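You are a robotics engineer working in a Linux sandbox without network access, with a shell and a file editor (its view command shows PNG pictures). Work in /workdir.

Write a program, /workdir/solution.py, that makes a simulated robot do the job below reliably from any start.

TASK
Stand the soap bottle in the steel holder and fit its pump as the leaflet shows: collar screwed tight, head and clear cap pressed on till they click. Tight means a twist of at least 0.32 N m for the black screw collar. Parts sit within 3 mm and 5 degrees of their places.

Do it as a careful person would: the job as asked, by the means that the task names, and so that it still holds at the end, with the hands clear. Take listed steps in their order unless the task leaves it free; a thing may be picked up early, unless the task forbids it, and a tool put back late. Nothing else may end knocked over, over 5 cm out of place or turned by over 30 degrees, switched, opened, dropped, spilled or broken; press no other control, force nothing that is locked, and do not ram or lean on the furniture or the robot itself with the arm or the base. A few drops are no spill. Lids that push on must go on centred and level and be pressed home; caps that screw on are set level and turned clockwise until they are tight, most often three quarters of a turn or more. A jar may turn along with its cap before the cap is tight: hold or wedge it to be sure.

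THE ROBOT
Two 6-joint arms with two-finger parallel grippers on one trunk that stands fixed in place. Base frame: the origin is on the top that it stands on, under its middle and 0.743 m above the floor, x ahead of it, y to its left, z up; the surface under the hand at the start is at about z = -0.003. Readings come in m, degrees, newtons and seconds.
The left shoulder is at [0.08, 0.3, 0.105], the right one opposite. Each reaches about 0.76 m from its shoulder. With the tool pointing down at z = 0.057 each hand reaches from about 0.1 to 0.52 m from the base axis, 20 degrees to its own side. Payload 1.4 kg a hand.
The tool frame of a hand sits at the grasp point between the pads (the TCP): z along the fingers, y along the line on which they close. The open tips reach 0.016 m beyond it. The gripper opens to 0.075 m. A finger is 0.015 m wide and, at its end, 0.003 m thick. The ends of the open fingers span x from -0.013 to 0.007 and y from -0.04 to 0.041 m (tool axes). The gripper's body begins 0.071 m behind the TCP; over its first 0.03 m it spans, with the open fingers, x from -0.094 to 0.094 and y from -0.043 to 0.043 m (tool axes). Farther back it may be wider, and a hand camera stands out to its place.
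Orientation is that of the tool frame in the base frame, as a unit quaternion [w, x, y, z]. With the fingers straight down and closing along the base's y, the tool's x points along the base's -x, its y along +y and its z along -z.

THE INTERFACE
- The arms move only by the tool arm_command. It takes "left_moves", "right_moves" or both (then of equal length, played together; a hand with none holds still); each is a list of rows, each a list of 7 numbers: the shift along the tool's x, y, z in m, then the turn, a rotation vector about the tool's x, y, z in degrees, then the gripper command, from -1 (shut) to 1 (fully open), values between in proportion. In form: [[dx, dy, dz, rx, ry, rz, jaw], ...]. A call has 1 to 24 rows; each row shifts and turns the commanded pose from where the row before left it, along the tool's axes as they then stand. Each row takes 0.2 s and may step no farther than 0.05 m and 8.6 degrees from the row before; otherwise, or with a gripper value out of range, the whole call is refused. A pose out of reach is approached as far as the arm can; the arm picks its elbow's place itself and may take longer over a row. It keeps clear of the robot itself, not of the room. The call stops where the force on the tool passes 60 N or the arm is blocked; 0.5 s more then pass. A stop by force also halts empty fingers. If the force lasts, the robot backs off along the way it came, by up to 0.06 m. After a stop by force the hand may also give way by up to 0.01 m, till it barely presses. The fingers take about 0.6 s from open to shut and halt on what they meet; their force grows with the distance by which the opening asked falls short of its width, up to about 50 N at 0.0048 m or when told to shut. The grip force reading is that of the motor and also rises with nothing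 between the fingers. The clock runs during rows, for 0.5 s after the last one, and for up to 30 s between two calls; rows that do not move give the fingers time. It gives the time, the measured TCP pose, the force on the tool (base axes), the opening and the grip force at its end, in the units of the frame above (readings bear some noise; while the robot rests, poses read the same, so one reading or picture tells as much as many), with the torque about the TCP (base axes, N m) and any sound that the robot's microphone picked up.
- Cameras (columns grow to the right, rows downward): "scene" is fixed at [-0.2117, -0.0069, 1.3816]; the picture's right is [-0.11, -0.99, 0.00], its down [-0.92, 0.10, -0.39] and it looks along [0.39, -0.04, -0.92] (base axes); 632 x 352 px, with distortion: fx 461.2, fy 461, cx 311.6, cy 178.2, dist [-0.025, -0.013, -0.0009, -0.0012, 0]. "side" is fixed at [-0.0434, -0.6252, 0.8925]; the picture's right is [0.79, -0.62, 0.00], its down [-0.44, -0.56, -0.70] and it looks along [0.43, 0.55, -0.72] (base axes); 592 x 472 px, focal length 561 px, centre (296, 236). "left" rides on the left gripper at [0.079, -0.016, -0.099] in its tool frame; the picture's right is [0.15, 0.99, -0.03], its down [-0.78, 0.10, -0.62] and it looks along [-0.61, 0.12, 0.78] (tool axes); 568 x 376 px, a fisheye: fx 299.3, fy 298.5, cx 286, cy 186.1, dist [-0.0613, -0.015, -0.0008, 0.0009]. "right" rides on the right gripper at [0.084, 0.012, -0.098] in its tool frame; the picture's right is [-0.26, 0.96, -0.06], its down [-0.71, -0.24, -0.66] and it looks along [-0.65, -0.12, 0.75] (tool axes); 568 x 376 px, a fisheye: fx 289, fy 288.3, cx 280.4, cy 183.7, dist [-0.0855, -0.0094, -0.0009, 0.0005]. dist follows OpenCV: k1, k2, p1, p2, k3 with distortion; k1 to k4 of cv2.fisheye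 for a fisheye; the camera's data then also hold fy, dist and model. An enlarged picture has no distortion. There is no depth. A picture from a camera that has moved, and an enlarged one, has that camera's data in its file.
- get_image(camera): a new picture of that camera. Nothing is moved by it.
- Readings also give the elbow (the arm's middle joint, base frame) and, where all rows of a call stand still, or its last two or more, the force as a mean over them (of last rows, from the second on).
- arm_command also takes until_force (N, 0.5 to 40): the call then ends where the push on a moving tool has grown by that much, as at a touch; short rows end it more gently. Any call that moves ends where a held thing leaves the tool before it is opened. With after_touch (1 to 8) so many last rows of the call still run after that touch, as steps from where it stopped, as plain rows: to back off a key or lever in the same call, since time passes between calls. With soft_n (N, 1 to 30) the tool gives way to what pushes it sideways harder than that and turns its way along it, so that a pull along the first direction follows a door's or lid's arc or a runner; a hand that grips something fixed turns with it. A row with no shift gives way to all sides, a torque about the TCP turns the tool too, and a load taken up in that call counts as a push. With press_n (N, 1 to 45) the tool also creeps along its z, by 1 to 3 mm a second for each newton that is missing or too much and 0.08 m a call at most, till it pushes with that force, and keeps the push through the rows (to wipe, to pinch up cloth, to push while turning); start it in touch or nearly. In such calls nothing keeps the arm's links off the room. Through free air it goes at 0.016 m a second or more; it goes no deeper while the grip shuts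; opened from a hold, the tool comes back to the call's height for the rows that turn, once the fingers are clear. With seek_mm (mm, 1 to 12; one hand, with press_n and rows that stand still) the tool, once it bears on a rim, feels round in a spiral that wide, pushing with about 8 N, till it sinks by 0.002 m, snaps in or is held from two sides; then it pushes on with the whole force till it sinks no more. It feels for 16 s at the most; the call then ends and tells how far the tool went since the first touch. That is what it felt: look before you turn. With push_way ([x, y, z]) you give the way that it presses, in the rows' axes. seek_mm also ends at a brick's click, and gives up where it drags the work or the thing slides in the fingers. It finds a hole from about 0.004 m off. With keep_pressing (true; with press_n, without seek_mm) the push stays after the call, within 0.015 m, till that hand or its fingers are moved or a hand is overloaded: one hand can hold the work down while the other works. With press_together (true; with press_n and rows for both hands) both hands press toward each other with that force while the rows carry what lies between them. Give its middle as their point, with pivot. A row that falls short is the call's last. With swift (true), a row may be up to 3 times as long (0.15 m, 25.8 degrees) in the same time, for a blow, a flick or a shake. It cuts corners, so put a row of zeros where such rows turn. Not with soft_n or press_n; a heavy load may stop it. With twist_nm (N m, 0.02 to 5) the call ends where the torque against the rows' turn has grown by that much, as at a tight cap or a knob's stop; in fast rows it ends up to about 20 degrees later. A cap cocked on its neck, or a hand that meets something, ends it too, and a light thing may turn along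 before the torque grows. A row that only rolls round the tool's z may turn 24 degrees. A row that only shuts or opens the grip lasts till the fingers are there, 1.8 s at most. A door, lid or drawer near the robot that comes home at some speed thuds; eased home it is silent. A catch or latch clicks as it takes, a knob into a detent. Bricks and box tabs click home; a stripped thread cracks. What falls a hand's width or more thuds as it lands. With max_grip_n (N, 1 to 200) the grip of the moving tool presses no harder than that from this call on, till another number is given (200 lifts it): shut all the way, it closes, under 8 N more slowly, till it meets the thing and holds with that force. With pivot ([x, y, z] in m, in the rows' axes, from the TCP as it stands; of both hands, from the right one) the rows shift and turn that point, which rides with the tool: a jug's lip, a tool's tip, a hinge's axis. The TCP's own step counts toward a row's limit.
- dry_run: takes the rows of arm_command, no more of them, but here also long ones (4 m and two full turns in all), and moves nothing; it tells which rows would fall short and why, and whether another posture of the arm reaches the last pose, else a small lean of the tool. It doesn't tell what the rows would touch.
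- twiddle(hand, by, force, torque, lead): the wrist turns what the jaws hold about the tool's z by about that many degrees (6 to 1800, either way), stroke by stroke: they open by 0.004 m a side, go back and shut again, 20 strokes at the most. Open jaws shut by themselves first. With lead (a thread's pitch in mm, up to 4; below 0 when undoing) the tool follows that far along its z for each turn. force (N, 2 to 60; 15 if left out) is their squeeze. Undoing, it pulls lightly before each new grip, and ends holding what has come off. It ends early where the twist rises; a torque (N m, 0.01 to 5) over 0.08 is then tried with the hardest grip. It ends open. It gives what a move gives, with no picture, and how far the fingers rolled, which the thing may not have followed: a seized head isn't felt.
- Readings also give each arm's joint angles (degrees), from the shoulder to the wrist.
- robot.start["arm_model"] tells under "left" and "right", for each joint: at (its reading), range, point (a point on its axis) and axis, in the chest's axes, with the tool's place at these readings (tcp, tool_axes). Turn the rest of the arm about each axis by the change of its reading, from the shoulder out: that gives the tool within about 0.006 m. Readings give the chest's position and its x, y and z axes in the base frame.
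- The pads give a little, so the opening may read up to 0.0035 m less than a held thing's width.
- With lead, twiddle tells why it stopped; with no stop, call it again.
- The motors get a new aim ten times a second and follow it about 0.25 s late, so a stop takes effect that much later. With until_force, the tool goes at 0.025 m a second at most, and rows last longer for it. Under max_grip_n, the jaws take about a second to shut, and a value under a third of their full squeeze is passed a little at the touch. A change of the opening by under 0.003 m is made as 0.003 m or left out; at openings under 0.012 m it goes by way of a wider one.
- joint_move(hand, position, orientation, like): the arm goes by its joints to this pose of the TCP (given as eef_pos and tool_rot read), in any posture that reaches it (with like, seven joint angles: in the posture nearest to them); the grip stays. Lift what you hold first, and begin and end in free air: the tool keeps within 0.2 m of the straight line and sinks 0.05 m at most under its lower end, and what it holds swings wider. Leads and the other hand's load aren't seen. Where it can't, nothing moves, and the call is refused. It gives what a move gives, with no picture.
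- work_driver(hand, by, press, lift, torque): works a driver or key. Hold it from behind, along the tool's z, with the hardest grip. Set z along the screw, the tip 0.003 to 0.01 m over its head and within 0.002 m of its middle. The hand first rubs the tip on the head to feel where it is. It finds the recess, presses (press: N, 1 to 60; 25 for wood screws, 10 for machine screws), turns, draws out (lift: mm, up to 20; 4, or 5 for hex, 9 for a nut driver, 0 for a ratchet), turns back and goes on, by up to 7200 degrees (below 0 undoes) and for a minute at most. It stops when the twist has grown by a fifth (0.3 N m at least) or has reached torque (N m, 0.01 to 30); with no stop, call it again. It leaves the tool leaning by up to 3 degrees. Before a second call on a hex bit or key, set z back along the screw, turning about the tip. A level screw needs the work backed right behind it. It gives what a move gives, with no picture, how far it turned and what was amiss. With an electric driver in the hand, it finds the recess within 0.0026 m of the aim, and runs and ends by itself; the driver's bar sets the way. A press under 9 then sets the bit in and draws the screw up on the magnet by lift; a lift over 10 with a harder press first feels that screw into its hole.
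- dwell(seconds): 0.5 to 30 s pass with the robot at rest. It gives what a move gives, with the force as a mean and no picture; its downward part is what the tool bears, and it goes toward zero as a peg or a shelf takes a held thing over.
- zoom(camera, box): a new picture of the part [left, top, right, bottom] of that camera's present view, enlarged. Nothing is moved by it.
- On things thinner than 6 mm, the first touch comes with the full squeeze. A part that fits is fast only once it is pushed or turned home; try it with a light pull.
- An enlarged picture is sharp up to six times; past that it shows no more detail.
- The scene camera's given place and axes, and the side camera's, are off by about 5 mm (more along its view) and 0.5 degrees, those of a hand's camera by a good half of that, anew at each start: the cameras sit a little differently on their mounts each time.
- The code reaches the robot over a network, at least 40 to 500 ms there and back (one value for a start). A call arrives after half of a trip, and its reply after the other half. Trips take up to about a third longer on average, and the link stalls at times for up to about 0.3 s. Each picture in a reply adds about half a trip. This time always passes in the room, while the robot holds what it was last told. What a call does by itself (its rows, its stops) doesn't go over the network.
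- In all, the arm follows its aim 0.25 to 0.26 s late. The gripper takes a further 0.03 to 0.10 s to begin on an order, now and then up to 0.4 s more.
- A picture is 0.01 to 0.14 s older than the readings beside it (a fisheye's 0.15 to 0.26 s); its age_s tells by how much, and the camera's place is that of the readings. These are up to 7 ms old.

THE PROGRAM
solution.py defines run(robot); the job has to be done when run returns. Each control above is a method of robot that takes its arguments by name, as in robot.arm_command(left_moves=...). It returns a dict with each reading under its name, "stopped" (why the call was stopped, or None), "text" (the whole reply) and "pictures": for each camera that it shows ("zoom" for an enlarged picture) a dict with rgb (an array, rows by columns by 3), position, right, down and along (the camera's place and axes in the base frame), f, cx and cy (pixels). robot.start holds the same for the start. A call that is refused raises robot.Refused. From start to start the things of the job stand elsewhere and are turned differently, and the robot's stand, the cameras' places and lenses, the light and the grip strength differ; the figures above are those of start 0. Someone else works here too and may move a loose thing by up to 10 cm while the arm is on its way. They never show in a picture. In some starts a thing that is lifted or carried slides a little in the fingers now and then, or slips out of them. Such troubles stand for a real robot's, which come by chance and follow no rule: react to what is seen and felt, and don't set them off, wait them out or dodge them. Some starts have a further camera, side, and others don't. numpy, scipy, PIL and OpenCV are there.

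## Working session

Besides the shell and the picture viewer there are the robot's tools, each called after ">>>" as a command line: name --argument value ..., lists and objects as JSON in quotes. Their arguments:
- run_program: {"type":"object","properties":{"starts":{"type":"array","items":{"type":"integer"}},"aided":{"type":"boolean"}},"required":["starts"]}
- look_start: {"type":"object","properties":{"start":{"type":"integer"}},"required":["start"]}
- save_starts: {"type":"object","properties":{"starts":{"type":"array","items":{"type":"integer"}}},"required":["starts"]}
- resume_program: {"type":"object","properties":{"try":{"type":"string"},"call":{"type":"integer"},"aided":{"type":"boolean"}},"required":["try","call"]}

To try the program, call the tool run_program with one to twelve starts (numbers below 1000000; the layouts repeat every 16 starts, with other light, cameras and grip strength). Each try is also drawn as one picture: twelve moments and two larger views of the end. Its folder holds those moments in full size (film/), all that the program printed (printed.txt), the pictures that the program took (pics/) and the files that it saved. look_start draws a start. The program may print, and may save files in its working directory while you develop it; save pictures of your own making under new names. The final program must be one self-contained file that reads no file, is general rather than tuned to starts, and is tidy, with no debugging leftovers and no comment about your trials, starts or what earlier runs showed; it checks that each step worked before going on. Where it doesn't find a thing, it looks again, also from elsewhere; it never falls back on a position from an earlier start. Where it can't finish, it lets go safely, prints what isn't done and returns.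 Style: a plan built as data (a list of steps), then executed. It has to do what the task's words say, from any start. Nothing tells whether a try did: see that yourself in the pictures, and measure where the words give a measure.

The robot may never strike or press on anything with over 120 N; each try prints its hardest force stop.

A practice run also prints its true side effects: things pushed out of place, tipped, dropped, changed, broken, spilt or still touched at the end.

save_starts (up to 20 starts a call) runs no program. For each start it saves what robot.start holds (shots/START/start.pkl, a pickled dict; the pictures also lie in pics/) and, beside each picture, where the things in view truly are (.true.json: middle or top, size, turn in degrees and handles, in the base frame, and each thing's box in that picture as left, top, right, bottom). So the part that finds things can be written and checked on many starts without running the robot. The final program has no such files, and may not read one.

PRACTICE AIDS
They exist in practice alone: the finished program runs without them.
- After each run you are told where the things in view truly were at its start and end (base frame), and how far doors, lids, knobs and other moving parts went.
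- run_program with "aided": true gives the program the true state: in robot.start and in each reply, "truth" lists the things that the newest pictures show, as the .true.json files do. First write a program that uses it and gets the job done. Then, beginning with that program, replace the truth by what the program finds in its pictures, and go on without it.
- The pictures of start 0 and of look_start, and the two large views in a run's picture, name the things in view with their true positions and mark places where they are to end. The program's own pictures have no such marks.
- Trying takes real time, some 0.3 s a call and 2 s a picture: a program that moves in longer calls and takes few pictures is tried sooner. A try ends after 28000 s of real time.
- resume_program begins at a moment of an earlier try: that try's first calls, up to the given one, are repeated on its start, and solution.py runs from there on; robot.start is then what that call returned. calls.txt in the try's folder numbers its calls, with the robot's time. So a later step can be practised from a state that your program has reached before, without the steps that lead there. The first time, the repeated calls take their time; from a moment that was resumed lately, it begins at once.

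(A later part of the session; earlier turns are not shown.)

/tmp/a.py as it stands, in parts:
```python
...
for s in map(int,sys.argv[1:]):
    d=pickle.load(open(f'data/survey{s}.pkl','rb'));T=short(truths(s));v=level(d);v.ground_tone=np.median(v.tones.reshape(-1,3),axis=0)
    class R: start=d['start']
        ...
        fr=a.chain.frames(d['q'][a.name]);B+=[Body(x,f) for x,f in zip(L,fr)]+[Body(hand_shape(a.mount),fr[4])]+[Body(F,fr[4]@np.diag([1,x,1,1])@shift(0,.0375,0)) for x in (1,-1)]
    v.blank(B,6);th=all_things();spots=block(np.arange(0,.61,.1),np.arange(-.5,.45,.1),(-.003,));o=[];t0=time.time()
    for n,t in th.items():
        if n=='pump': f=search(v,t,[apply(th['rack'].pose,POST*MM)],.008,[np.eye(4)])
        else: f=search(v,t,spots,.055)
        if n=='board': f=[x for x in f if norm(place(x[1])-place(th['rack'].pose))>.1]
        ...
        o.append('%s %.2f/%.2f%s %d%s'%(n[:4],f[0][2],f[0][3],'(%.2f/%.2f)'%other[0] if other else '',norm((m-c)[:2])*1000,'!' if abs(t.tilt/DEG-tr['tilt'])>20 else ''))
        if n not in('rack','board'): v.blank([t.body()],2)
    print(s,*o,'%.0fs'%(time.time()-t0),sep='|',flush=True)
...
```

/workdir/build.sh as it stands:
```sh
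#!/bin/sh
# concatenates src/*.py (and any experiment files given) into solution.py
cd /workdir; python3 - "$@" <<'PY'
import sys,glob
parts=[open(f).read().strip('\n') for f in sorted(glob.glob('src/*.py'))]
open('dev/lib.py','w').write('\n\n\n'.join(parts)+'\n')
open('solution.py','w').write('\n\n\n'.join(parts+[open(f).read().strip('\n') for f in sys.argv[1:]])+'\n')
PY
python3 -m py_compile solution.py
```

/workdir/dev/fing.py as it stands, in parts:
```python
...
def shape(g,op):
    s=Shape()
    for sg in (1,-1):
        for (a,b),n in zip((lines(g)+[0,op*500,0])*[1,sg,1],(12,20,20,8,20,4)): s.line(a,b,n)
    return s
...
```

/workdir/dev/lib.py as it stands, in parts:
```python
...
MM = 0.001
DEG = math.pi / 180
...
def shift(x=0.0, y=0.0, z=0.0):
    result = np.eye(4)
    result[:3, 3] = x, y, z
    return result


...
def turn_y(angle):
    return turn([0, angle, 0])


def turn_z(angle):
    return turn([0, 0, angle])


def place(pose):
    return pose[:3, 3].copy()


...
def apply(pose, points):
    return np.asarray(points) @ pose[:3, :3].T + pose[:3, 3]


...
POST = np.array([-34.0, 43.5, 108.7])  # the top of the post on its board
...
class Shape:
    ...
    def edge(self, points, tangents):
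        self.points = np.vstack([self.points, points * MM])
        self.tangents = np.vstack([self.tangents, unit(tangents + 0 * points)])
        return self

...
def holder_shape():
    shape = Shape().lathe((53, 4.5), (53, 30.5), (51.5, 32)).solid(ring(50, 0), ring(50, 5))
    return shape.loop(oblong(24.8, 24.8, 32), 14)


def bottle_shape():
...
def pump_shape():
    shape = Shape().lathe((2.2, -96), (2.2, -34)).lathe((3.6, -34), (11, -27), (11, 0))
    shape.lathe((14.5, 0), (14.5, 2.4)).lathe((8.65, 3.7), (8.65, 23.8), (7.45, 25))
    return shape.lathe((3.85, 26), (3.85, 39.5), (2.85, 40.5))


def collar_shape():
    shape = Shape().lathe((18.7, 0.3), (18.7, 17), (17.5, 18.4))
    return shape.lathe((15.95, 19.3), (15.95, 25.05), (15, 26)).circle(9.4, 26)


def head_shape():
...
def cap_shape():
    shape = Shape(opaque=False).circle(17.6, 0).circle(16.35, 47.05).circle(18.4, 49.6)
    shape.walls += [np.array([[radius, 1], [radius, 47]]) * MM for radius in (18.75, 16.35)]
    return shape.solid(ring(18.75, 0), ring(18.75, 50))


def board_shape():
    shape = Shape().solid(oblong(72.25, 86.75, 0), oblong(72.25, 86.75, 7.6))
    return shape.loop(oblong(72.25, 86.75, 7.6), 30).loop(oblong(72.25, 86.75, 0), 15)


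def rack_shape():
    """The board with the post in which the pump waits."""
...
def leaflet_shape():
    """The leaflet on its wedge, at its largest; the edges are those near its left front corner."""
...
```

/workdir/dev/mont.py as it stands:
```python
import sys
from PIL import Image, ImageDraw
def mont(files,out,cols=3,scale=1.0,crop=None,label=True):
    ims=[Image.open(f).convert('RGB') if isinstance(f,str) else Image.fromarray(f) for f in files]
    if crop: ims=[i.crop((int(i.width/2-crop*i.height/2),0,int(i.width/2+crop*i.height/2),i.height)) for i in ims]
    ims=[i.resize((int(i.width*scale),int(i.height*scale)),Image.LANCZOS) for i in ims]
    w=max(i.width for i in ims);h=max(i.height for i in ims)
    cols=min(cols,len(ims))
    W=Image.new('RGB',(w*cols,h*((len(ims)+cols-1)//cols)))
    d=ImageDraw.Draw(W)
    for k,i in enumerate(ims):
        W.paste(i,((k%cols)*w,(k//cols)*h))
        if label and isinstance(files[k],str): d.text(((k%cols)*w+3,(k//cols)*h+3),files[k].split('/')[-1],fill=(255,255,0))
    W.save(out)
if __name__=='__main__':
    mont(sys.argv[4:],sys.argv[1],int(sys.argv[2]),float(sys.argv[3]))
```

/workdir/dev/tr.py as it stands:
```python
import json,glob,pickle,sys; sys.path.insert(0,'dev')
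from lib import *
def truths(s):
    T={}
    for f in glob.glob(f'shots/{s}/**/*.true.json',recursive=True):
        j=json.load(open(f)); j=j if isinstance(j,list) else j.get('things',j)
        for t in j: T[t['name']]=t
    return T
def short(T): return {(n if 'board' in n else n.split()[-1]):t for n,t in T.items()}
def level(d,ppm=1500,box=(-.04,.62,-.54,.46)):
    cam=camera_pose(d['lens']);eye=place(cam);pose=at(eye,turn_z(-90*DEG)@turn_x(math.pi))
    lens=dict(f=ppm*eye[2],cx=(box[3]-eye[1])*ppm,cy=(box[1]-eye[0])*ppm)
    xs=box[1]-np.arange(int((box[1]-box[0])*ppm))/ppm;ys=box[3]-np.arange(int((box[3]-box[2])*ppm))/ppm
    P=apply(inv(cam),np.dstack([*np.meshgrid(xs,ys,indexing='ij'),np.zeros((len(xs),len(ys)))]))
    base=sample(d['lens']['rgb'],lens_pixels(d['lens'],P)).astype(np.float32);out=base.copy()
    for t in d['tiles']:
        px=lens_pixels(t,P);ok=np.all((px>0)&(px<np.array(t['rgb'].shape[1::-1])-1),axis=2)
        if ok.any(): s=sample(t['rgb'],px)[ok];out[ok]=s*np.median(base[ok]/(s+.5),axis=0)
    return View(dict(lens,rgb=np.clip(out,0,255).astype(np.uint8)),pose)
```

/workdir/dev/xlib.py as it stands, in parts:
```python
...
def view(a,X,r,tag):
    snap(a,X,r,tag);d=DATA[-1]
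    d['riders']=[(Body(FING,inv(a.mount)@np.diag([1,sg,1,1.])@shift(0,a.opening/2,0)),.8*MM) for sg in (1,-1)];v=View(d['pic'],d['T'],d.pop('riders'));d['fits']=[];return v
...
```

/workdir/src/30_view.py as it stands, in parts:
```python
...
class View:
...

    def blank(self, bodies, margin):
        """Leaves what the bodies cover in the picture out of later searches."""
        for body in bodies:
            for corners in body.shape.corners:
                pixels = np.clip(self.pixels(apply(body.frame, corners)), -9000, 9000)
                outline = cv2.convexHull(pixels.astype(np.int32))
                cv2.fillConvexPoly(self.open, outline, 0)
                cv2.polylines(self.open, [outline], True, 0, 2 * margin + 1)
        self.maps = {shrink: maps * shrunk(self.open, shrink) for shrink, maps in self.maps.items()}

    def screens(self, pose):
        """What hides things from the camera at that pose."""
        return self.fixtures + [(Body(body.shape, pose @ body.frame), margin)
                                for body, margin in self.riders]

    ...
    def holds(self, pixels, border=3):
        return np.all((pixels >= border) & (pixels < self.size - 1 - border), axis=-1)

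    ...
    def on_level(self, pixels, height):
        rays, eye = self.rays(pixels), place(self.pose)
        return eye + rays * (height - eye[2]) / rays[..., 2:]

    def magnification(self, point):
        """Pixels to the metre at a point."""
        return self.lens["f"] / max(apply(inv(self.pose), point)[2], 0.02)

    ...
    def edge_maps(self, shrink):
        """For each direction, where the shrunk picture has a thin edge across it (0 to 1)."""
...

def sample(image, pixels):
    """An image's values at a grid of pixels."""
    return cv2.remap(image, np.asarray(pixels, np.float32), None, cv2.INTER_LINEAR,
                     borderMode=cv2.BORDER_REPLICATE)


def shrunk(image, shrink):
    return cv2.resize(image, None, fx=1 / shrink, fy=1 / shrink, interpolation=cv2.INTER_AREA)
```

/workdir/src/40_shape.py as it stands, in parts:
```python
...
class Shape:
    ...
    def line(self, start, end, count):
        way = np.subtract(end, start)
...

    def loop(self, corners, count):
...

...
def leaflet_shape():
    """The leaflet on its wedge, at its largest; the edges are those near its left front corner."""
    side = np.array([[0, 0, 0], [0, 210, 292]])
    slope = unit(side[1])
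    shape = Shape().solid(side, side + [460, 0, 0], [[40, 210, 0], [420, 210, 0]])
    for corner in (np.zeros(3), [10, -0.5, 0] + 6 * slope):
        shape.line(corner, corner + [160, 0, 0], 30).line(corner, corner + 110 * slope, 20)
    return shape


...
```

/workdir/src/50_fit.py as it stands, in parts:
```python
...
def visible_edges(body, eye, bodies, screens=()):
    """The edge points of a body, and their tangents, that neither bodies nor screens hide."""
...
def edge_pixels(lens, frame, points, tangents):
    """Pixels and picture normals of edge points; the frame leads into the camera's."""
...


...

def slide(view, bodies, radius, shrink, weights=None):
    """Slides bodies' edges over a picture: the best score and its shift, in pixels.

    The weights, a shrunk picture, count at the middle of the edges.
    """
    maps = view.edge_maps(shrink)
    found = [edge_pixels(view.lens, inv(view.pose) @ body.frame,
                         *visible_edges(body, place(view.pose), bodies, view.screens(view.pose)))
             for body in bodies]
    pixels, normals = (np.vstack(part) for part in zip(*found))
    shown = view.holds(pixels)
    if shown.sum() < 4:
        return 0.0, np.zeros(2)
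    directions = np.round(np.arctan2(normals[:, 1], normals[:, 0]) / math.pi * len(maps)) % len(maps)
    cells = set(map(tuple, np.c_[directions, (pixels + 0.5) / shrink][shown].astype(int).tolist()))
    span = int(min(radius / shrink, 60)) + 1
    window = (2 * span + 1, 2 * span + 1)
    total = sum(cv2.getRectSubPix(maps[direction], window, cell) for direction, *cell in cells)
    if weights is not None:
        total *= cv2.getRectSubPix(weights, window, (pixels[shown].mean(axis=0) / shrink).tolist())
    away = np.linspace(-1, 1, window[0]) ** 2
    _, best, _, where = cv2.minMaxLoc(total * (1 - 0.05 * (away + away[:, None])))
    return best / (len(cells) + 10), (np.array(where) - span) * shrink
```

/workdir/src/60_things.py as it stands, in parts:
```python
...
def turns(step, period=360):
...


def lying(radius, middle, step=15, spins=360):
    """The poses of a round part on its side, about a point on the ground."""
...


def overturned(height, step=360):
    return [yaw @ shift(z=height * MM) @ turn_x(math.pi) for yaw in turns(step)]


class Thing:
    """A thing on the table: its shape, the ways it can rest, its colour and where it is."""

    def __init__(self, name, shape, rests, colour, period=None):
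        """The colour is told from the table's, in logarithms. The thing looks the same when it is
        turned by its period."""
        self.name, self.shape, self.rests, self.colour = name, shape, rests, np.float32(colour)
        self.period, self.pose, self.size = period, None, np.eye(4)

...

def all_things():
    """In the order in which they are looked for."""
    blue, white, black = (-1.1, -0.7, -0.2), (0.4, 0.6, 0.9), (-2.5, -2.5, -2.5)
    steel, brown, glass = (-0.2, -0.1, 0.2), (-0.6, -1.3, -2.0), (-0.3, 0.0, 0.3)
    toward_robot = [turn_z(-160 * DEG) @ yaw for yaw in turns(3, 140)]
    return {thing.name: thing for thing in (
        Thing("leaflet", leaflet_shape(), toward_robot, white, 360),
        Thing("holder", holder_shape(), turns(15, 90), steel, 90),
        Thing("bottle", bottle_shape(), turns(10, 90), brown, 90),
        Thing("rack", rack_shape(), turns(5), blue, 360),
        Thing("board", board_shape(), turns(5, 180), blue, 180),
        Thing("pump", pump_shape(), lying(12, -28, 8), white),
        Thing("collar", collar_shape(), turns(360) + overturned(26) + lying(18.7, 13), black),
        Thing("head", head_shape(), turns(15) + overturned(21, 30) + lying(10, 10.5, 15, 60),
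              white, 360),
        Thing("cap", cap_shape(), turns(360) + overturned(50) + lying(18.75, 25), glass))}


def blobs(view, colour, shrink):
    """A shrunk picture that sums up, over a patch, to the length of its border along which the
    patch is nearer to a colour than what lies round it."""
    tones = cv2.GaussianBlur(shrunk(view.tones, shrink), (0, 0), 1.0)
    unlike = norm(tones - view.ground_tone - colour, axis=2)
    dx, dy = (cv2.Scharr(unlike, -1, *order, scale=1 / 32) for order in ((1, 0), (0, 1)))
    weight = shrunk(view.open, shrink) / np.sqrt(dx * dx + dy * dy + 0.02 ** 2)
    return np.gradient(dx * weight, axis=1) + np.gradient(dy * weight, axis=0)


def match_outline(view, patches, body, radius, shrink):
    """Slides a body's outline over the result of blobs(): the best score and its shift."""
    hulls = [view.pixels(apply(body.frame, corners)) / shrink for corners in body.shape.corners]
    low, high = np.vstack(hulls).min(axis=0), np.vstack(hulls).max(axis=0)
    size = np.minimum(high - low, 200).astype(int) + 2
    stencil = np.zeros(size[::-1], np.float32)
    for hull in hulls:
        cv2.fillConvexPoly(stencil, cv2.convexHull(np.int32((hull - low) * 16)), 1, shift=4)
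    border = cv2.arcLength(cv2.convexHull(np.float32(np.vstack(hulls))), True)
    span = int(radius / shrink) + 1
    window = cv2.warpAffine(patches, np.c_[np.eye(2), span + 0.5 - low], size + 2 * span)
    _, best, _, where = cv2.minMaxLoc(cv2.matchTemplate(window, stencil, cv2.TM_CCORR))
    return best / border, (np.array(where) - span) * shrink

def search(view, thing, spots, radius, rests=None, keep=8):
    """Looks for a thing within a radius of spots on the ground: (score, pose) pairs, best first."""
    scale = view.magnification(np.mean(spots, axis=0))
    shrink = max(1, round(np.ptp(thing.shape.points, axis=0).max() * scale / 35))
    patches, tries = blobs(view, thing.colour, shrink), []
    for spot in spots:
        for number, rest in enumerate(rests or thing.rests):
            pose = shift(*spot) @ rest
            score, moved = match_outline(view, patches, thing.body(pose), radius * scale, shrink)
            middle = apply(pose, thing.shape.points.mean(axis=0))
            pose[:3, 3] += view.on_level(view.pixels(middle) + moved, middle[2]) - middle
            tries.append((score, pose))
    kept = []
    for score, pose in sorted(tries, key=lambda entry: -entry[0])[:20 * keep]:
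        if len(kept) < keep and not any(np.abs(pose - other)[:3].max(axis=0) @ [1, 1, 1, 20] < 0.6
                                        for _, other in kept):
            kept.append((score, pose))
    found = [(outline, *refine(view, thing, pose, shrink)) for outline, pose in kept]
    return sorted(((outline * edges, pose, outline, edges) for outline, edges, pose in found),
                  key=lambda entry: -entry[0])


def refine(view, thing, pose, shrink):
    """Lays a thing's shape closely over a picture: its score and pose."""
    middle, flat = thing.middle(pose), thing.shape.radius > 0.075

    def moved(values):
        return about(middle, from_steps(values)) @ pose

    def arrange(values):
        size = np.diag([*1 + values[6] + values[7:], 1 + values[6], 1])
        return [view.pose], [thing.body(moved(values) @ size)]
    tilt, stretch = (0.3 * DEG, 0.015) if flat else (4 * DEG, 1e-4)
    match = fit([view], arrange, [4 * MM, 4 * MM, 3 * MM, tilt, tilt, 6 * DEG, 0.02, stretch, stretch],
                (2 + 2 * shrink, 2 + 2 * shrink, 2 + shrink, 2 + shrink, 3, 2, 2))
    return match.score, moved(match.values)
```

View /workdir/v/a.png

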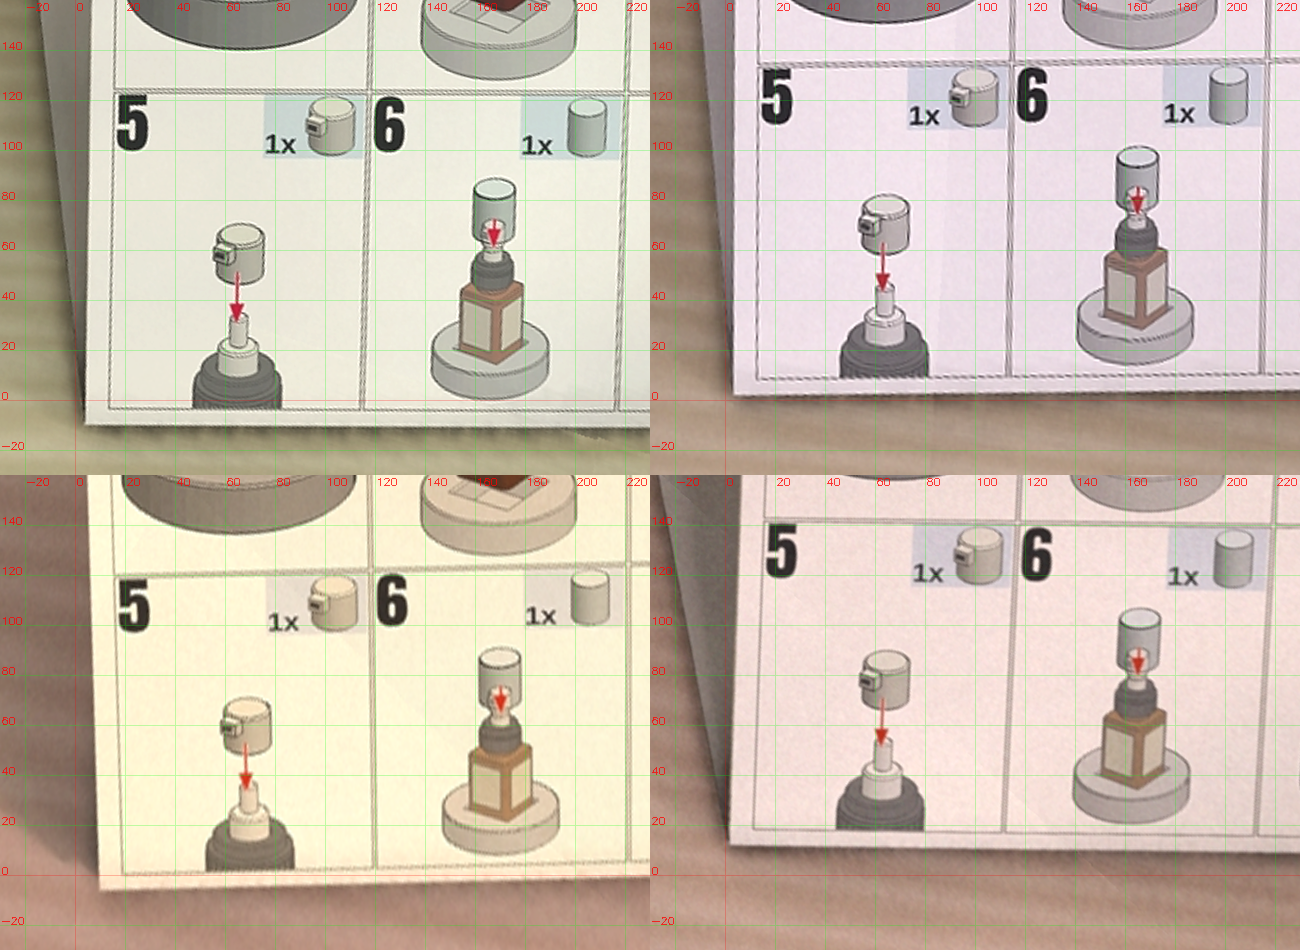

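```bash
cd /workdir && python3 - <<'E'
s=open('src/50_fit.py').read()
i=s.index('def slide')
s=s[:i]+'''def edge_scores(view, bodies, span, shrink):
    """How well bodies' edges meet a picture's, for each shift within a span of shrunk pixels."""
    maps, window = view.edge_maps(shrink), (2 * span + 1, 2 * span + 1)
    found = [edge_pixels(view.lens, inv(view.pose) @ body.frame,
                         *visible_edges(body, place(view.pose), bodies, view.screens(view.pose)))
             for body in bodies]
    pixels, normals = (np.vstack(part) for part in zip(*found))
    directions = np.round(np.arctan2(normals[:, 1], normals[:, 0]) / math.pi * len(maps)) % len(maps)
    cells = np.c_[directions, (pixels + 0.5) / shrink][view.holds(pixels)].astype(int)
    cells = set(map(tuple, cells.tolist()))
    return sum((cv2.getRectSubPix(maps[direction], window, cell) for direction, *cell in cells),
               np.zeros(window, np.float32)) / (len(cells) + 10)


def outline_scores(view, body, colour, span, shrink):
    """The same for its outline: along what share of it the inside is nearer to the colour."""
    hull = cv2.convexHull(np.float32(view.pixels(apply(body.frame, body.shape.points)) / shrink))[:, 0]
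    low = hull.min(axis=0)
    size = np.minimum(hull.max(axis=0) - low, 200).astype(int) + 2
    stencil = cv2.fillConvexPoly(np.zeros(size[::-1], np.float32), np.int32((hull - low) * 16), 1, 8, 4)
    window = cv2.warpAffine(view.patches(colour, shrink), np.c_[np.eye(2), span + 0.5 - low],
                            size + 2 * span)
    return cv2.matchTemplate(window, stencil, cv2.TM_CCORR) / cv2.arcLength(hull, True)


def summit(scores, shrink):
    """The best of such scores and its shift in pixels, small shifts being favoured a little."""
    away = np.linspace(-1, 1, len(scores)) ** 2
    _, best, _, where = cv2.minMaxLoc(scores * (1 - 0.04 * (away + away[:, None])))
    return best, (np.array(where) - len(scores) // 2) * shrink
'''
open('src/50_fit.py','w').write(s)

s=open('src/30_view.py').read()
s=s.replace('''        self.maps = {shrink: maps * shrunk(self.open, shrink) for shrink, maps in self.maps.items()}
''','''        self.maps = {}
''')
s=s.replace('''

def sample(''','''
    def patches(self, colour, shrink):
        """A shrunk picture whose sum over a patch is the length of that part of its border where
        the inside is nearer to a colour than the outside."""
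        if (colour, shrink) not in self.maps:
            tones = cv2.GaussianBlur(shrunk(self.tones, shrink), (0, 0), 1.0)
            unlike = norm(tones - np.median(tones[::4, ::4], axis=(0, 1)) - np.float32(colour), axis=2)
            dx, dy = (cv2.Scharr(unlike, -1, *order, scale=1 / 32) for order in ((1, 0), (0, 1)))
            weight = shrunk(self.open, shrink) / np.sqrt(dx * dx + dy * dy + 0.02 ** 2)
            self.maps[colour, shrink] = np.gradient(dx * weight, axis=1) + np.gradient(dy * weight, axis=0)
        return self.maps[colour, shrink]


def sample(''',1)
open('src/30_view.py','w').write(s)

s=open('src/60_things.py').read()
i=s.index('def blobs');j=s.index('def search')
s=s[:i]+s[j:]
s=s.replace("np.float32(colour)","colour")
s=s.replace("    patches, tries = blobs(view, thing.colour, shrink), []\n","    span, tries = int(radius * scale / shrink) + 1, []\n")
s=s.replace("""            score, moved = match_outline(view, patches, thing.body(pose), radius * scale, shrink)
""","""            scores = outline_scores(view, thing.body(pose), thing.colour, span, shrink)
            if thing.name in ("leaflet", "holder", "bottle"):
                scores = 0.4 * scores + edge_scores(view, [thing.body(pose)], span, shrink)
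            score, moved = summit(scores, shrink)
""")
open('src/60_things.py','w').write(s)
s=open('src/40_shape.py').read()
s=s.replace('''    for corner in (np.zeros(3), [10, -0.5, 0] + 6 * slope):
        shape.line(corner, corner + [160, 0, 0], 30).line(corner, corner + 110 * slope, 20)
    return shape
''','''    shape.line(side[0], [170, 0, 0], 40).line(side[0], 130 * slope, 40)
    panel = [[x, -0.5, 0] + up * slope for x, up in ((9.5, 6.5), (110, 6.5), (110, 133), (9.5, 133))]
    return shape.loop(panel, 12)
''')
open('src/40_shape.py','w').write(s)
s=open('/tmp/a.py').read()
s=s.replace("np.arange(0,.61,.1),np.arange(-.5,.45,.1)","np.arange(0.03,.61,.14),np.arange(-.48,.45,.14)").replace("spots,.055","spots,.075").replace("v=level(d)","v=level(d,box=(-.05,.7,-.56,.48))")
open('/tmp/a.py','w').write(s)
E
./build.sh; export OMP_NUM_THREADS=1 OPENBLAS_NUM_THREADS=1; python3 /tmp/a.py 0 1 2 3 8 9 10 11 & python3 /tmp/a.py 4 5 6 7 12 13 14 15; wait
```

```text
0|leaf 0.67/0.67(0.64/0.52) 5|hold 0.80/0.68(0.25/0.19) 6|bott 0.80/0.68(0.42/0.30) 2|rack 0.92/0.83(0.97/0.32) 5|boar 0.97/0.75 12|pump 0.83/0.27 13|coll 0.96/0.65 8|head 0.94/0.84 7!|cap 0.46/0.23(0.46/0.20) 58|12s
4|leaf 0.73/0.55(0.59/0.46) 4|hold 0.78/0.62(0.29/0.22) 3|bott 0.85/0.56(0.45/0.26) 3|rack 0.90/0.65(1.00/0.43) 1|boar 1.00/0.75 7|pump 1.11/0.74 2|coll 0.96/0.66 5!|head 0.94/0.79 3!|cap 0.81/0.58 2|12s
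1|leaf 0.75/0.49(0.51/0.52) 10|hold 0.89/0.67(0.29/0.19) 7|bott 0.69/0.61(0.56/0.38) 7|rack 0.88/0.76(0.93/0.42) 6|boar 0.93/0.73 6|pump 1.04/0.53 8|coll 0.99/0.76 7!|head 0.85/0.64(0.66/0.32) 8|cap 0.80/0.58(0.57/0.19) 8|12s
5|leaf 0.65/0.52(0.51/0.42) 20|hold 0.70/0.69(0.25/0.26) 10|bott 0.80/0.65(0.56/0.32) 12|rack 0.80/0.75(0.94/0.41) 10|boar 0.95/0.63 10|pump 0.72/0.26 9|coll 0.94/0.73 10!|head 0.93/0.84 12!|cap 0.55/0.28(0.45/0.28) 276|12s
2|leaf 0.63/0.56(0.61/0.43) 6|hold 0.53/0.48(0.22/0.17) 6|bott 0.73/0.62(0.58/0.28) 6|rack 0.79/0.72(0.97/0.47) 8|boar 0.97/0.87 6|pump 0.84/0.50 9|coll 0.90/0.59 4!|head 0.86/0.83 3!|cap 0.50/0.35(0.51/0.22) 6|12s
6|leaf 0.78/0.46(0.72/0.48) 15|hold 0.71/0.67(0.26/0.21) 8|bott 0.73/0.39(0.50/0.30) 11|rack 0.92/0.70(0.97/0.50) 10|boar 0.97/0.77 7|pump 0.91/0.60 10|coll 0.95/0.66 7!|head 0.98/0.71 12!|cap 0.81/0.50(0.52/0.20) 11|12s
7|leaf 0.69/0.48(0.55/0.44) 16|hold 0.61/0.57(0.30/0.26) 9|bott 0.64/0.65(0.56/0.38) 12|rack 0.96/0.62(1.00/0.55) 10|boar 1.00/0.78 8|pump 0.95/0.64 11|coll 0.97/0.57 10|head 0.67/0.46 155!|cap 0.57/0.37(0.46/0.29) 7|12s
3|leaf 0.77/0.60(0.52/0.56) 6|hold 0.68/0.77(0.26/0.21) 12|bott 0.66/0.67(0.40/0.24) 9|rack 0.77/0.74(0.85/0.38) 11|boar 0.98/0.76(0.67/0.17) 14|pump 0.79/0.65 11|coll 1.01/0.66 11|head 0.91/0.63 12|cap 0.83/0.57(0.52/0.16) 13|12s
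12|leaf 0.75/0.66(0.61/0.67) 17|hold 0.91/0.65(0.29/0.22) 10|bott 0.62/0.67(0.43/0.27) 11|rack 0.81/0.72(1.00/0.52) 11|boar 1.00/0.72 8|pump 0.85/0.61 10|coll 0.98/0.70 9!|head 0.91/0.70 12!|cap 0.84/0.58(0.53/0.19) 10|12s
8|leaf 0.84/0.30(0.51/0.38) 4|hold 0.76/0.68(0.33/0.19) 4|bott 0.64/0.65(0.45/0.27) 3|rack 0.94/0.82(0.98/0.49) 7|boar 0.98/0.75 3|pump 0.76/0.63 7|coll 1.00/0.72 3!|head 0.84/0.52(0.70/0.42) 4!|cap 0.86/0.74(0.55/0.30) 4|12s
13|leaf 0.75/0.56(0.52/0.50) 9|hold 0.98/0.66(0.29/0.20) 11|bott 0.57/0.46(0.57/0.37) 13|rack 0.85/0.75(0.96/0.49) 12|boar 0.96/0.86(0.64/0.45) 10|pump 0.73/0.26 18|coll 0.99/0.73 11!|head 0.97/0.69 12!|cap 0.68/0.45(0.53/0.46) 10|12s
9|leaf 0.65/0.61(0.60/0.41) 10|hold 0.74/0.68(0.26/0.29) 8|bott 0.56/0.36(0.43/0.28) 15|rack 0.98/0.77(0.83/0.40) 6|boar 0.84/0.62 12|pump 0.85/0.64 6|coll 0.89/0.59 11|head 0.90/0.87 11!|cap 0.86/0.53(0.55/0.31) 10|12s
10|leaf 0.72/0.48(0.62/0.51) 15|hold 0.64/0.59(0.26/0.18) 10|bott 0.53/0.65(0.40/0.38) 10|rack 0.89/0.76(0.90/0.38) 9|boar 0.93/0.70 9|pump 0.87/0.40 2|coll 0.99/0.71 12!|head 0.90/0.76 11!|cap 0.87/0.51(0.54/0.30) 8|12s
14|leaf 0.76/0.48(0.67/0.37) 3|hold 0.66/0.61(0.24/0.14) 3|bott 0.47/0.39(0.47/0.23) 163|rack 0.95/0.49(0.81/0.57) 428|boar 0.81/0.71 426|pump 0.33/0.23 416|coll 0.84/0.68 3!|head 0.95/0.85 8!|cap 0.55/0.52(0.48/0.21) 8|12s
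15|leaf 0.68/0.73(0.49/0.47) 10|hold 0.98/0.60(0.25/0.18) 11|bott 0.64/0.52(0.53/0.28) 11|rack 0.90/0.44(0.90/0.30) 8|boar 0.90/0.74 11|pump 0.36/0.07 98|coll 0.87/0.74(0.76/0.20) 11!|head 0.96/0.70(0.81/0.75) 11!|cap 0.87/0.64(0.58/0.27) 10|13s
11|leaf 0.65/0.68(0.62/0.57) 113|hold 1.03/0.57(0.28/0.24) 7|bott 0.51/0.43(0.56/0.36) 7|rack 0.93/0.76(0.88/0.48) 8|boar 0.88/0.78 6|pump 0.89/0.62 8|coll 0.98/0.87 7!|head 0.88/0.70(0.65/0.37) 5!|cap 0.86/0.50(0.52/0.29) 6|13s
```

```bash
cd /workdir && python3 - <<'E'
import sys; sys.path.insert(0,'dev')
from tr import *
from mont import mont
print([(short(truths(s))['collar']['tilt'],short(truths(s))['head']['tilt']) for s in range(16)])
mont([f'v/s{s}.png' for s in (7,14,15,5)],'v/a.png',2,.5)
E
```

```text
[(0, 0), (0, 0), (14, 0), (0, 90), (0, 0), (0, 0), (0, 0), (0, 0), (0, 71), (0, 0), (0, 0), (0, 0), (0, 0), (0, 0), (0, 0), (0, 0)]
```

View /workdir/v/a.png

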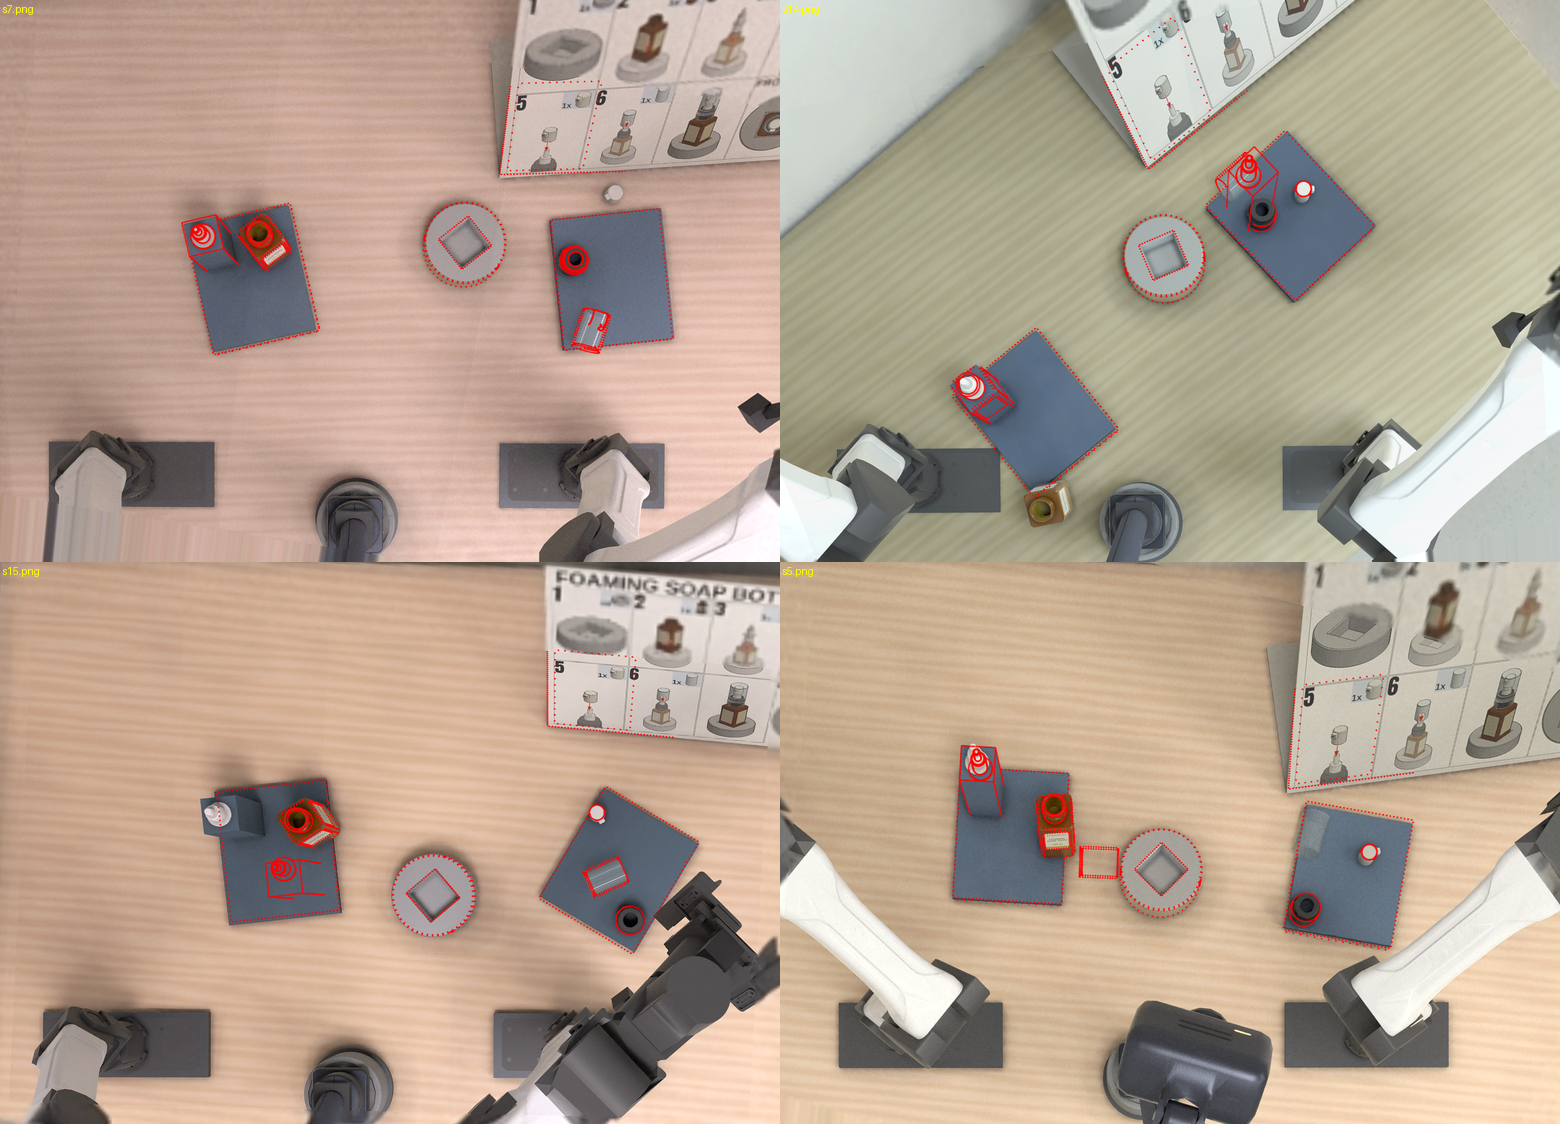

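```bash
cd /workdir && python3 - <<'E'
s=open('src/60_things.py').read()
i=s.index('def all_things');j=s.index('def refine')
s=s[:i]+'''def all_things():
    """In the order in which they are looked for."""
    blue, white, black = (-1.1, -0.7, -0.2), (0.3, 0.6, 0.9), (-2.5, -2.5, -2.5)
    steel, brown, glass = (-0.2, -0.1, 0.2), (-0.6, -1.3, -2.0), (-0.3, 0.0, 0.2)
    toward_robot = [turn_z(-160 * DEG) @ yaw for yaw in turns(4, 140)]
    upright = [np.eye(4)]
    return {thing.name: thing for thing in (
        Thing("leaflet", leaflet_shape(), white, toward_robot),
        Thing("holder", holder_shape(), steel, turns(30, 90), turns(8, 90), period=90),
        Thing("rack", rack_shape(), blue, turns(6), turns(4)),
        Thing("board", board_shape(), blue, turns(6, 180), turns(4, 180)),
        Thing("bottle", bottle_shape(), brown, turns(15, 90), propped(turns(10, 90)), period=90),
        Thing("pump", pump_shape(), white, lying(12, -28, 10), lying(12, -28, 5)),
        Thing("collar", collar_shape(), black, upright + lying(18.7, 13, 72),
              propped(upright) + overturned(26) + lying(18.7, 13)),
        Thing("head", head_shape(), white, turns(90) + lying(10, 10.5, 72),
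              turns(15) + overturned(21, 30) + lying(10, 10.5, 20, 60), period=90),
        Thing("cap", cap_shape(), glass, upright + lying(18.75, 25, 360 / 13),
              upright + overturned(50) + lying(18.75, 25, 10)))}


def sweep(view, thing, spots, radius, rests, detail):
    """Slides a thing, at each spot and in each rest, over a picture: (score, pose), best first."""
    scale = view.magnification(np.mean(spots, axis=0))
    shrink = max(1, round(np.ptp(thing.shape.points, axis=0).max() * scale / detail))
    span, found = int(radius * scale / shrink) + 1, []
    for spot, rest in itertools.product(spots, rests):
        body = thing.body(shift(*spot) @ rest)
        score, moved = summit(0.4 * outline_scores(view, body, thing.colour, span, shrink)
                              + edge_scores(view, [body], span, shrink), shrink)
        middle = apply(body.frame, thing.shape.points.mean(axis=0))
        moved = view.on_level(view.pixels(middle) + moved, middle[2]) - middle
        found.append((score, shift(*spot + moved) @ rest, spot + moved))
    return sorted(found, key=lambda entry: -entry[0])


def search(view, thing, spots, radius):
    """Looks for a thing within a radius of spots on the ground: (score, pose), best first."""
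    places, found = [], []
    for _, _, spot in sweep(view, thing, spots, radius, thing.rough_rests, 28):
        if len(places) < 4 and all(norm(spot - other) > 0.025 for other in places):
            places.append(spot)
    for spot in places:
        for rough, pose, _ in sweep(view, thing, [spot], 0.02, thing.rests, 50)[:3]:
            fine, pose = refine(view, thing, pose, 1 + thing.shape.radius // 0.04)
            found.append(((rough + fine) / 2, pose, rough, fine))
    return sorted(found, key=lambda entry: -entry[0])


'''+s[j:]
s=s.replace('''rests, colour, period=None):''','''colour, rough_rests, rests=None, period=None):''').replace("self.name, self.shape, self.rests, self.colour = name, shape, rests, colour","self.name, self.shape, self.colour = name, shape, colour\n        self.rough_rests, self.rests = rough_rests, rests or rough_rests")
s=s.replace('''def overturned''','''def propped(rests):
    """Upright poses, and the same with one side up on a board's edge."""
    tilts = [shift(z=4 * MM) @ yaw @ turn_y(13 * DEG) @ inv(yaw) for yaw in turns(45)]
    return rests + [tilt @ rest for tilt in tilts for rest in rests]


def overturned''')
s=s.replace("1 + thing.shape.radius // 0.04","1 + min(thing.shape.radius // 0.04, 3)")
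open('src/60_things.py','w').write(s)
s=open('src/30_view.py').read()
s=s.replace('''    def blank(self, bodies, margin):
        """Leaves what the bodies cover in the picture out of later searches."""''','''    def blank(self, bodies, margin):
        """Leaves what the bodies cover out of later searches; of flat ones, just their rims."""''')
s=s.replace('''                cv2.fillConvexPoly(self.open, outline, 0)
                cv2.polylines(self.open, [outline], True, 0, 2 * margin + 1)
''','''                cv2.polylines(self.open, [outline, np.int32(pixels[-4:])], True, 0, 2 * margin + 1)
                if np.ptp(corners[:, 2]) > np.ptp(corners[:, 0]) / 15:
                    cv2.fillConvexPoly(self.open, outline, 0)
''')
open('src/30_view.py','w').write(s)
s=open('/tmp/a.py').read()
s=s.replace("f=search(v,t,[apply(th['rack'].pose,POST*MM)],.008,[np.eye(4)])","t.rests=t.rough_rests=[np.eye(4)];f=search(v,t,[apply(th['rack'].pose,POST*MM)],.008)")
s=s.replace("if n not in('rack','board'): v.blank","v.blank").replace("'!' if","'!%d'%(t.tilt/DEG) if")
open('/tmp/a.py','w').write(s)
E
./build.sh; export OMP_NUM_THREADS=1 OPENBLAS_NUM_THREADS=1; python3 /tmp/a.py 0 1 2 3 8 9 10 11 & python3 /tmp/a.py 4 5 6 7 12 13 14 15; wait
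```

```text
0|leaf 0.69/0.67(0.64/0.52) 5|hold 0.87/0.68(0.26/0.19) 6|rack 0.75/0.83(0.82/0.42) 5|boar 1.08/0.81(0.50/0.38) 11|bott 0.73/0.66(0.44/0.32) 2|pump 0.06/0.19 31|coll 0.90/0.65(0.39/0.35) 9|head 0.96/0.84(0.39/0.37) 7!179|cap 0.35/0.50(0.26/0.42) 460|14s
4|leaf 0.75/0.54(0.54/0.55) 9|hold 0.64/0.62(0.24/0.22) 3|rack 0.83/0.68(0.87/0.46) 1|boar 1.06/0.78(0.53/0.54) 6|bott 0.75/0.56(0.48/0.31) 1|pump 0.05/0.30 10|coll 0.84/0.66(0.31/0.27) 5!178|head 0.91/0.79(0.61/0.55) 3!178|cap 0.48/0.59(0.26/0.21) 2|13s
1|leaf 0.88/0.51(0.63/0.50) 10|hold 0.91/0.70(0.26/0.22) 7|rack 0.79/0.76(0.56/0.47) 6|boar 0.64/0.71 8|bott 0.72/0.67(0.52/0.35) 8|pump 0.00/0.28 1|coll 0.96/0.76(0.37/0.26) 7!178|head 0.80/0.71(0.41/0.41) 8!179|cap 0.61/0.59(0.23/0.32) 8|13s
5|leaf 0.68/0.62(0.60/0.46) 14|hold 0.69/0.69(0.25/0.22) 11|rack 0.68/0.76(0.76/0.41) 9|boar 0.95/0.62(0.49/0.49) 10|bott 0.88/0.67(0.46/0.35) 12|pump 0.04/0.59 10|coll 0.90/0.73(0.43/0.48) 10!177|head 0.98/0.84(0.49/0.42) 12!179|cap 0.29/0.48(0.24/0.43) 167|13s
2|leaf 0.71/0.34(0.53/0.42) 7|hold 0.43/0.48(0.23/0.13) 6|rack 0.71/0.72(0.68/0.47) 8|boar 0.87/0.87(0.43/0.44) 7|bott 0.71/0.62(0.47/0.33) 6|pump 0.02/0.16 23|coll 0.73/0.58(0.36/0.37) 6|head 0.94/0.82(0.45/0.43) 3!179|cap 0.29/0.45(0.30/0.38) 148|13s
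6|leaf 0.86/0.56(0.75/0.54) 14|hold 0.70/0.68(0.25/0.22) 9|rack 0.68/0.69(0.73/0.50) 9|boar 0.93/0.78(0.50/0.40) 7|bott 0.74/0.56(0.48/0.40) 11|pump 0.04/0.27 7|coll 0.89/0.66(0.42/0.40) 7!177|head 0.85/0.70(0.48/0.48) 12!179|cap 0.45/0.50(0.23/0.34) 11|13s
3|leaf 0.87/0.61(0.70/0.56) 11|hold 0.81/0.77(0.20/0.21) 12|rack 0.76/0.74(0.68/0.41) 12|boar 1.02/0.47(0.57/0.32) 13|bott 0.74/0.67(0.41/0.27) 9|pump 0.10/0.17 31|coll 0.98/0.66(0.31/0.49) 11|head 0.45/0.63(0.41/0.39) 12|cap 0.52/0.57(0.30/0.32) 13|13s
7|leaf 0.73/0.54(0.51/0.39) 12|hold 0.51/0.58(0.21/0.22) 9|rack 0.88/0.72(0.70/0.52) 9|boar 0.79/0.82(0.52/0.37) 8|bott 0.87/0.65(0.55/0.47) 12|pump 0.04/0.26 27|coll 0.83/0.57(0.25/0.32) 10|head 0.71/0.67(0.51/0.51) 10!179|cap 0.52/0.52(0.32/0.36) 7|13s
12|leaf 0.79/0.73(0.64/0.67) 11|hold 0.97/0.66(0.28/0.20) 10|rack 0.68/0.77(0.77/0.49) 11|boar 1.00/0.90(0.42/0.30) 9|bott 0.71/0.67(0.42/0.30) 11|pump 0.07/0.22 18|coll 0.90/0.70(0.33/0.39) 9!177|head 0.94/0.71(0.41/0.45) 12!179|cap 0.54/0.58(0.26/0.24) 10|13s
8|leaf 0.81/0.65(0.71/0.57) 3|hold 0.66/0.68(0.31/0.18) 4|rack 0.97/0.82(0.79/0.42) 6|boar 0.97/0.83(0.39/0.26) 2|bott 0.67/0.65(0.48/0.35) 3|pump 0.03/0.15 36|coll 0.79/0.72(0.33/0.30) 3!178|head 0.68/0.46(0.50/0.51) 112|cap 0.54/0.73(0.21/0.27) 4|13s
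13|leaf 0.83/0.60(0.57/0.44) 8|hold 0.94/0.66(0.28/0.20) 11|rack 0.69/0.74(0.70/0.41) 13|boar 0.84/0.86(0.41/0.32) 9|bott 0.67/0.65(0.47/0.34) 12|pump 0.13/0.23 16|coll 0.82/0.73(0.69/0.62) 11!177|head 0.71/0.68(0.69/0.62) 13!178|cap 0.41/0.48(0.30/0.33) 9|13s
9|leaf 0.79/0.61(0.49/0.57) 10|hold 0.68/0.67(0.25/0.22) 8|rack 0.95/0.77(0.65/0.47) 6|boar 0.84/0.70(0.50/0.47) 12|bott 0.78/0.53(0.45/0.30) 16|pump 0.04/0.19 34|coll 0.73/0.59(0.37/0.31) 11|head 1.06/0.87(0.50/0.44) 11!179|cap 0.49/0.54(0.35/0.37) 10|15s
14|leaf 0.87/0.60(0.72/0.62) 6|hold 0.54/0.62(0.25/0.18) 3|rack 0.75/0.68(0.61/0.49) 2|boar 0.86/0.79(0.67/0.30) 5|bott 0.42/0.39(0.45/0.28) 6|pump 0.00/0.22 21|coll 0.84/0.62(0.23/0.27) 7|head 0.98/0.85(0.34/0.42) 8!179|cap 0.47/0.51(0.22/0.24) 8|14s
10|leaf 0.77/0.68(0.62/0.55) 9|hold 0.62/0.59(0.22/0.20) 9|rack 0.88/0.73(0.78/0.42) 8|boar 0.97/0.72(0.51/0.52) 12|bott 0.67/0.65(0.46/0.26) 10|pump 0.05/0.17 27|coll 0.84/0.71(0.38/0.51) 12!177|head 0.95/0.76(0.49/0.44) 11!179|cap 0.58/0.52(0.24/0.26) 8|15s
15|leaf 0.74/0.73(0.58/0.43) 10|hold 1.02/0.63(0.23/0.14) 11|rack 0.59/0.81(0.77/0.57) 10|boar 0.95/0.84(0.39/0.20) 10|bott 0.62/0.46(0.55/0.26) 9|pump 0.07/0.24 12|coll 0.68/0.73(0.33/0.29) 11!178|head 0.65/0.70(0.68/0.64) 11!179|cap 0.55/0.64(0.23/0.27) 10|14s
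11|leaf 0.70/0.79(0.55/0.31) 8|hold 1.01/0.56(0.24/0.20) 7|rack 0.73/0.76(0.70/0.48) 8|boar 0.85/0.76 8|bott 0.73/0.48(0.53/0.29) 13|pump 0.08/0.18 15|coll 0.93/0.86(0.31/0.26) 7!177|head 0.61/0.70(0.54/0.45) 5!178|cap 0.54/0.49(0.26/0.44) 6|14s
```

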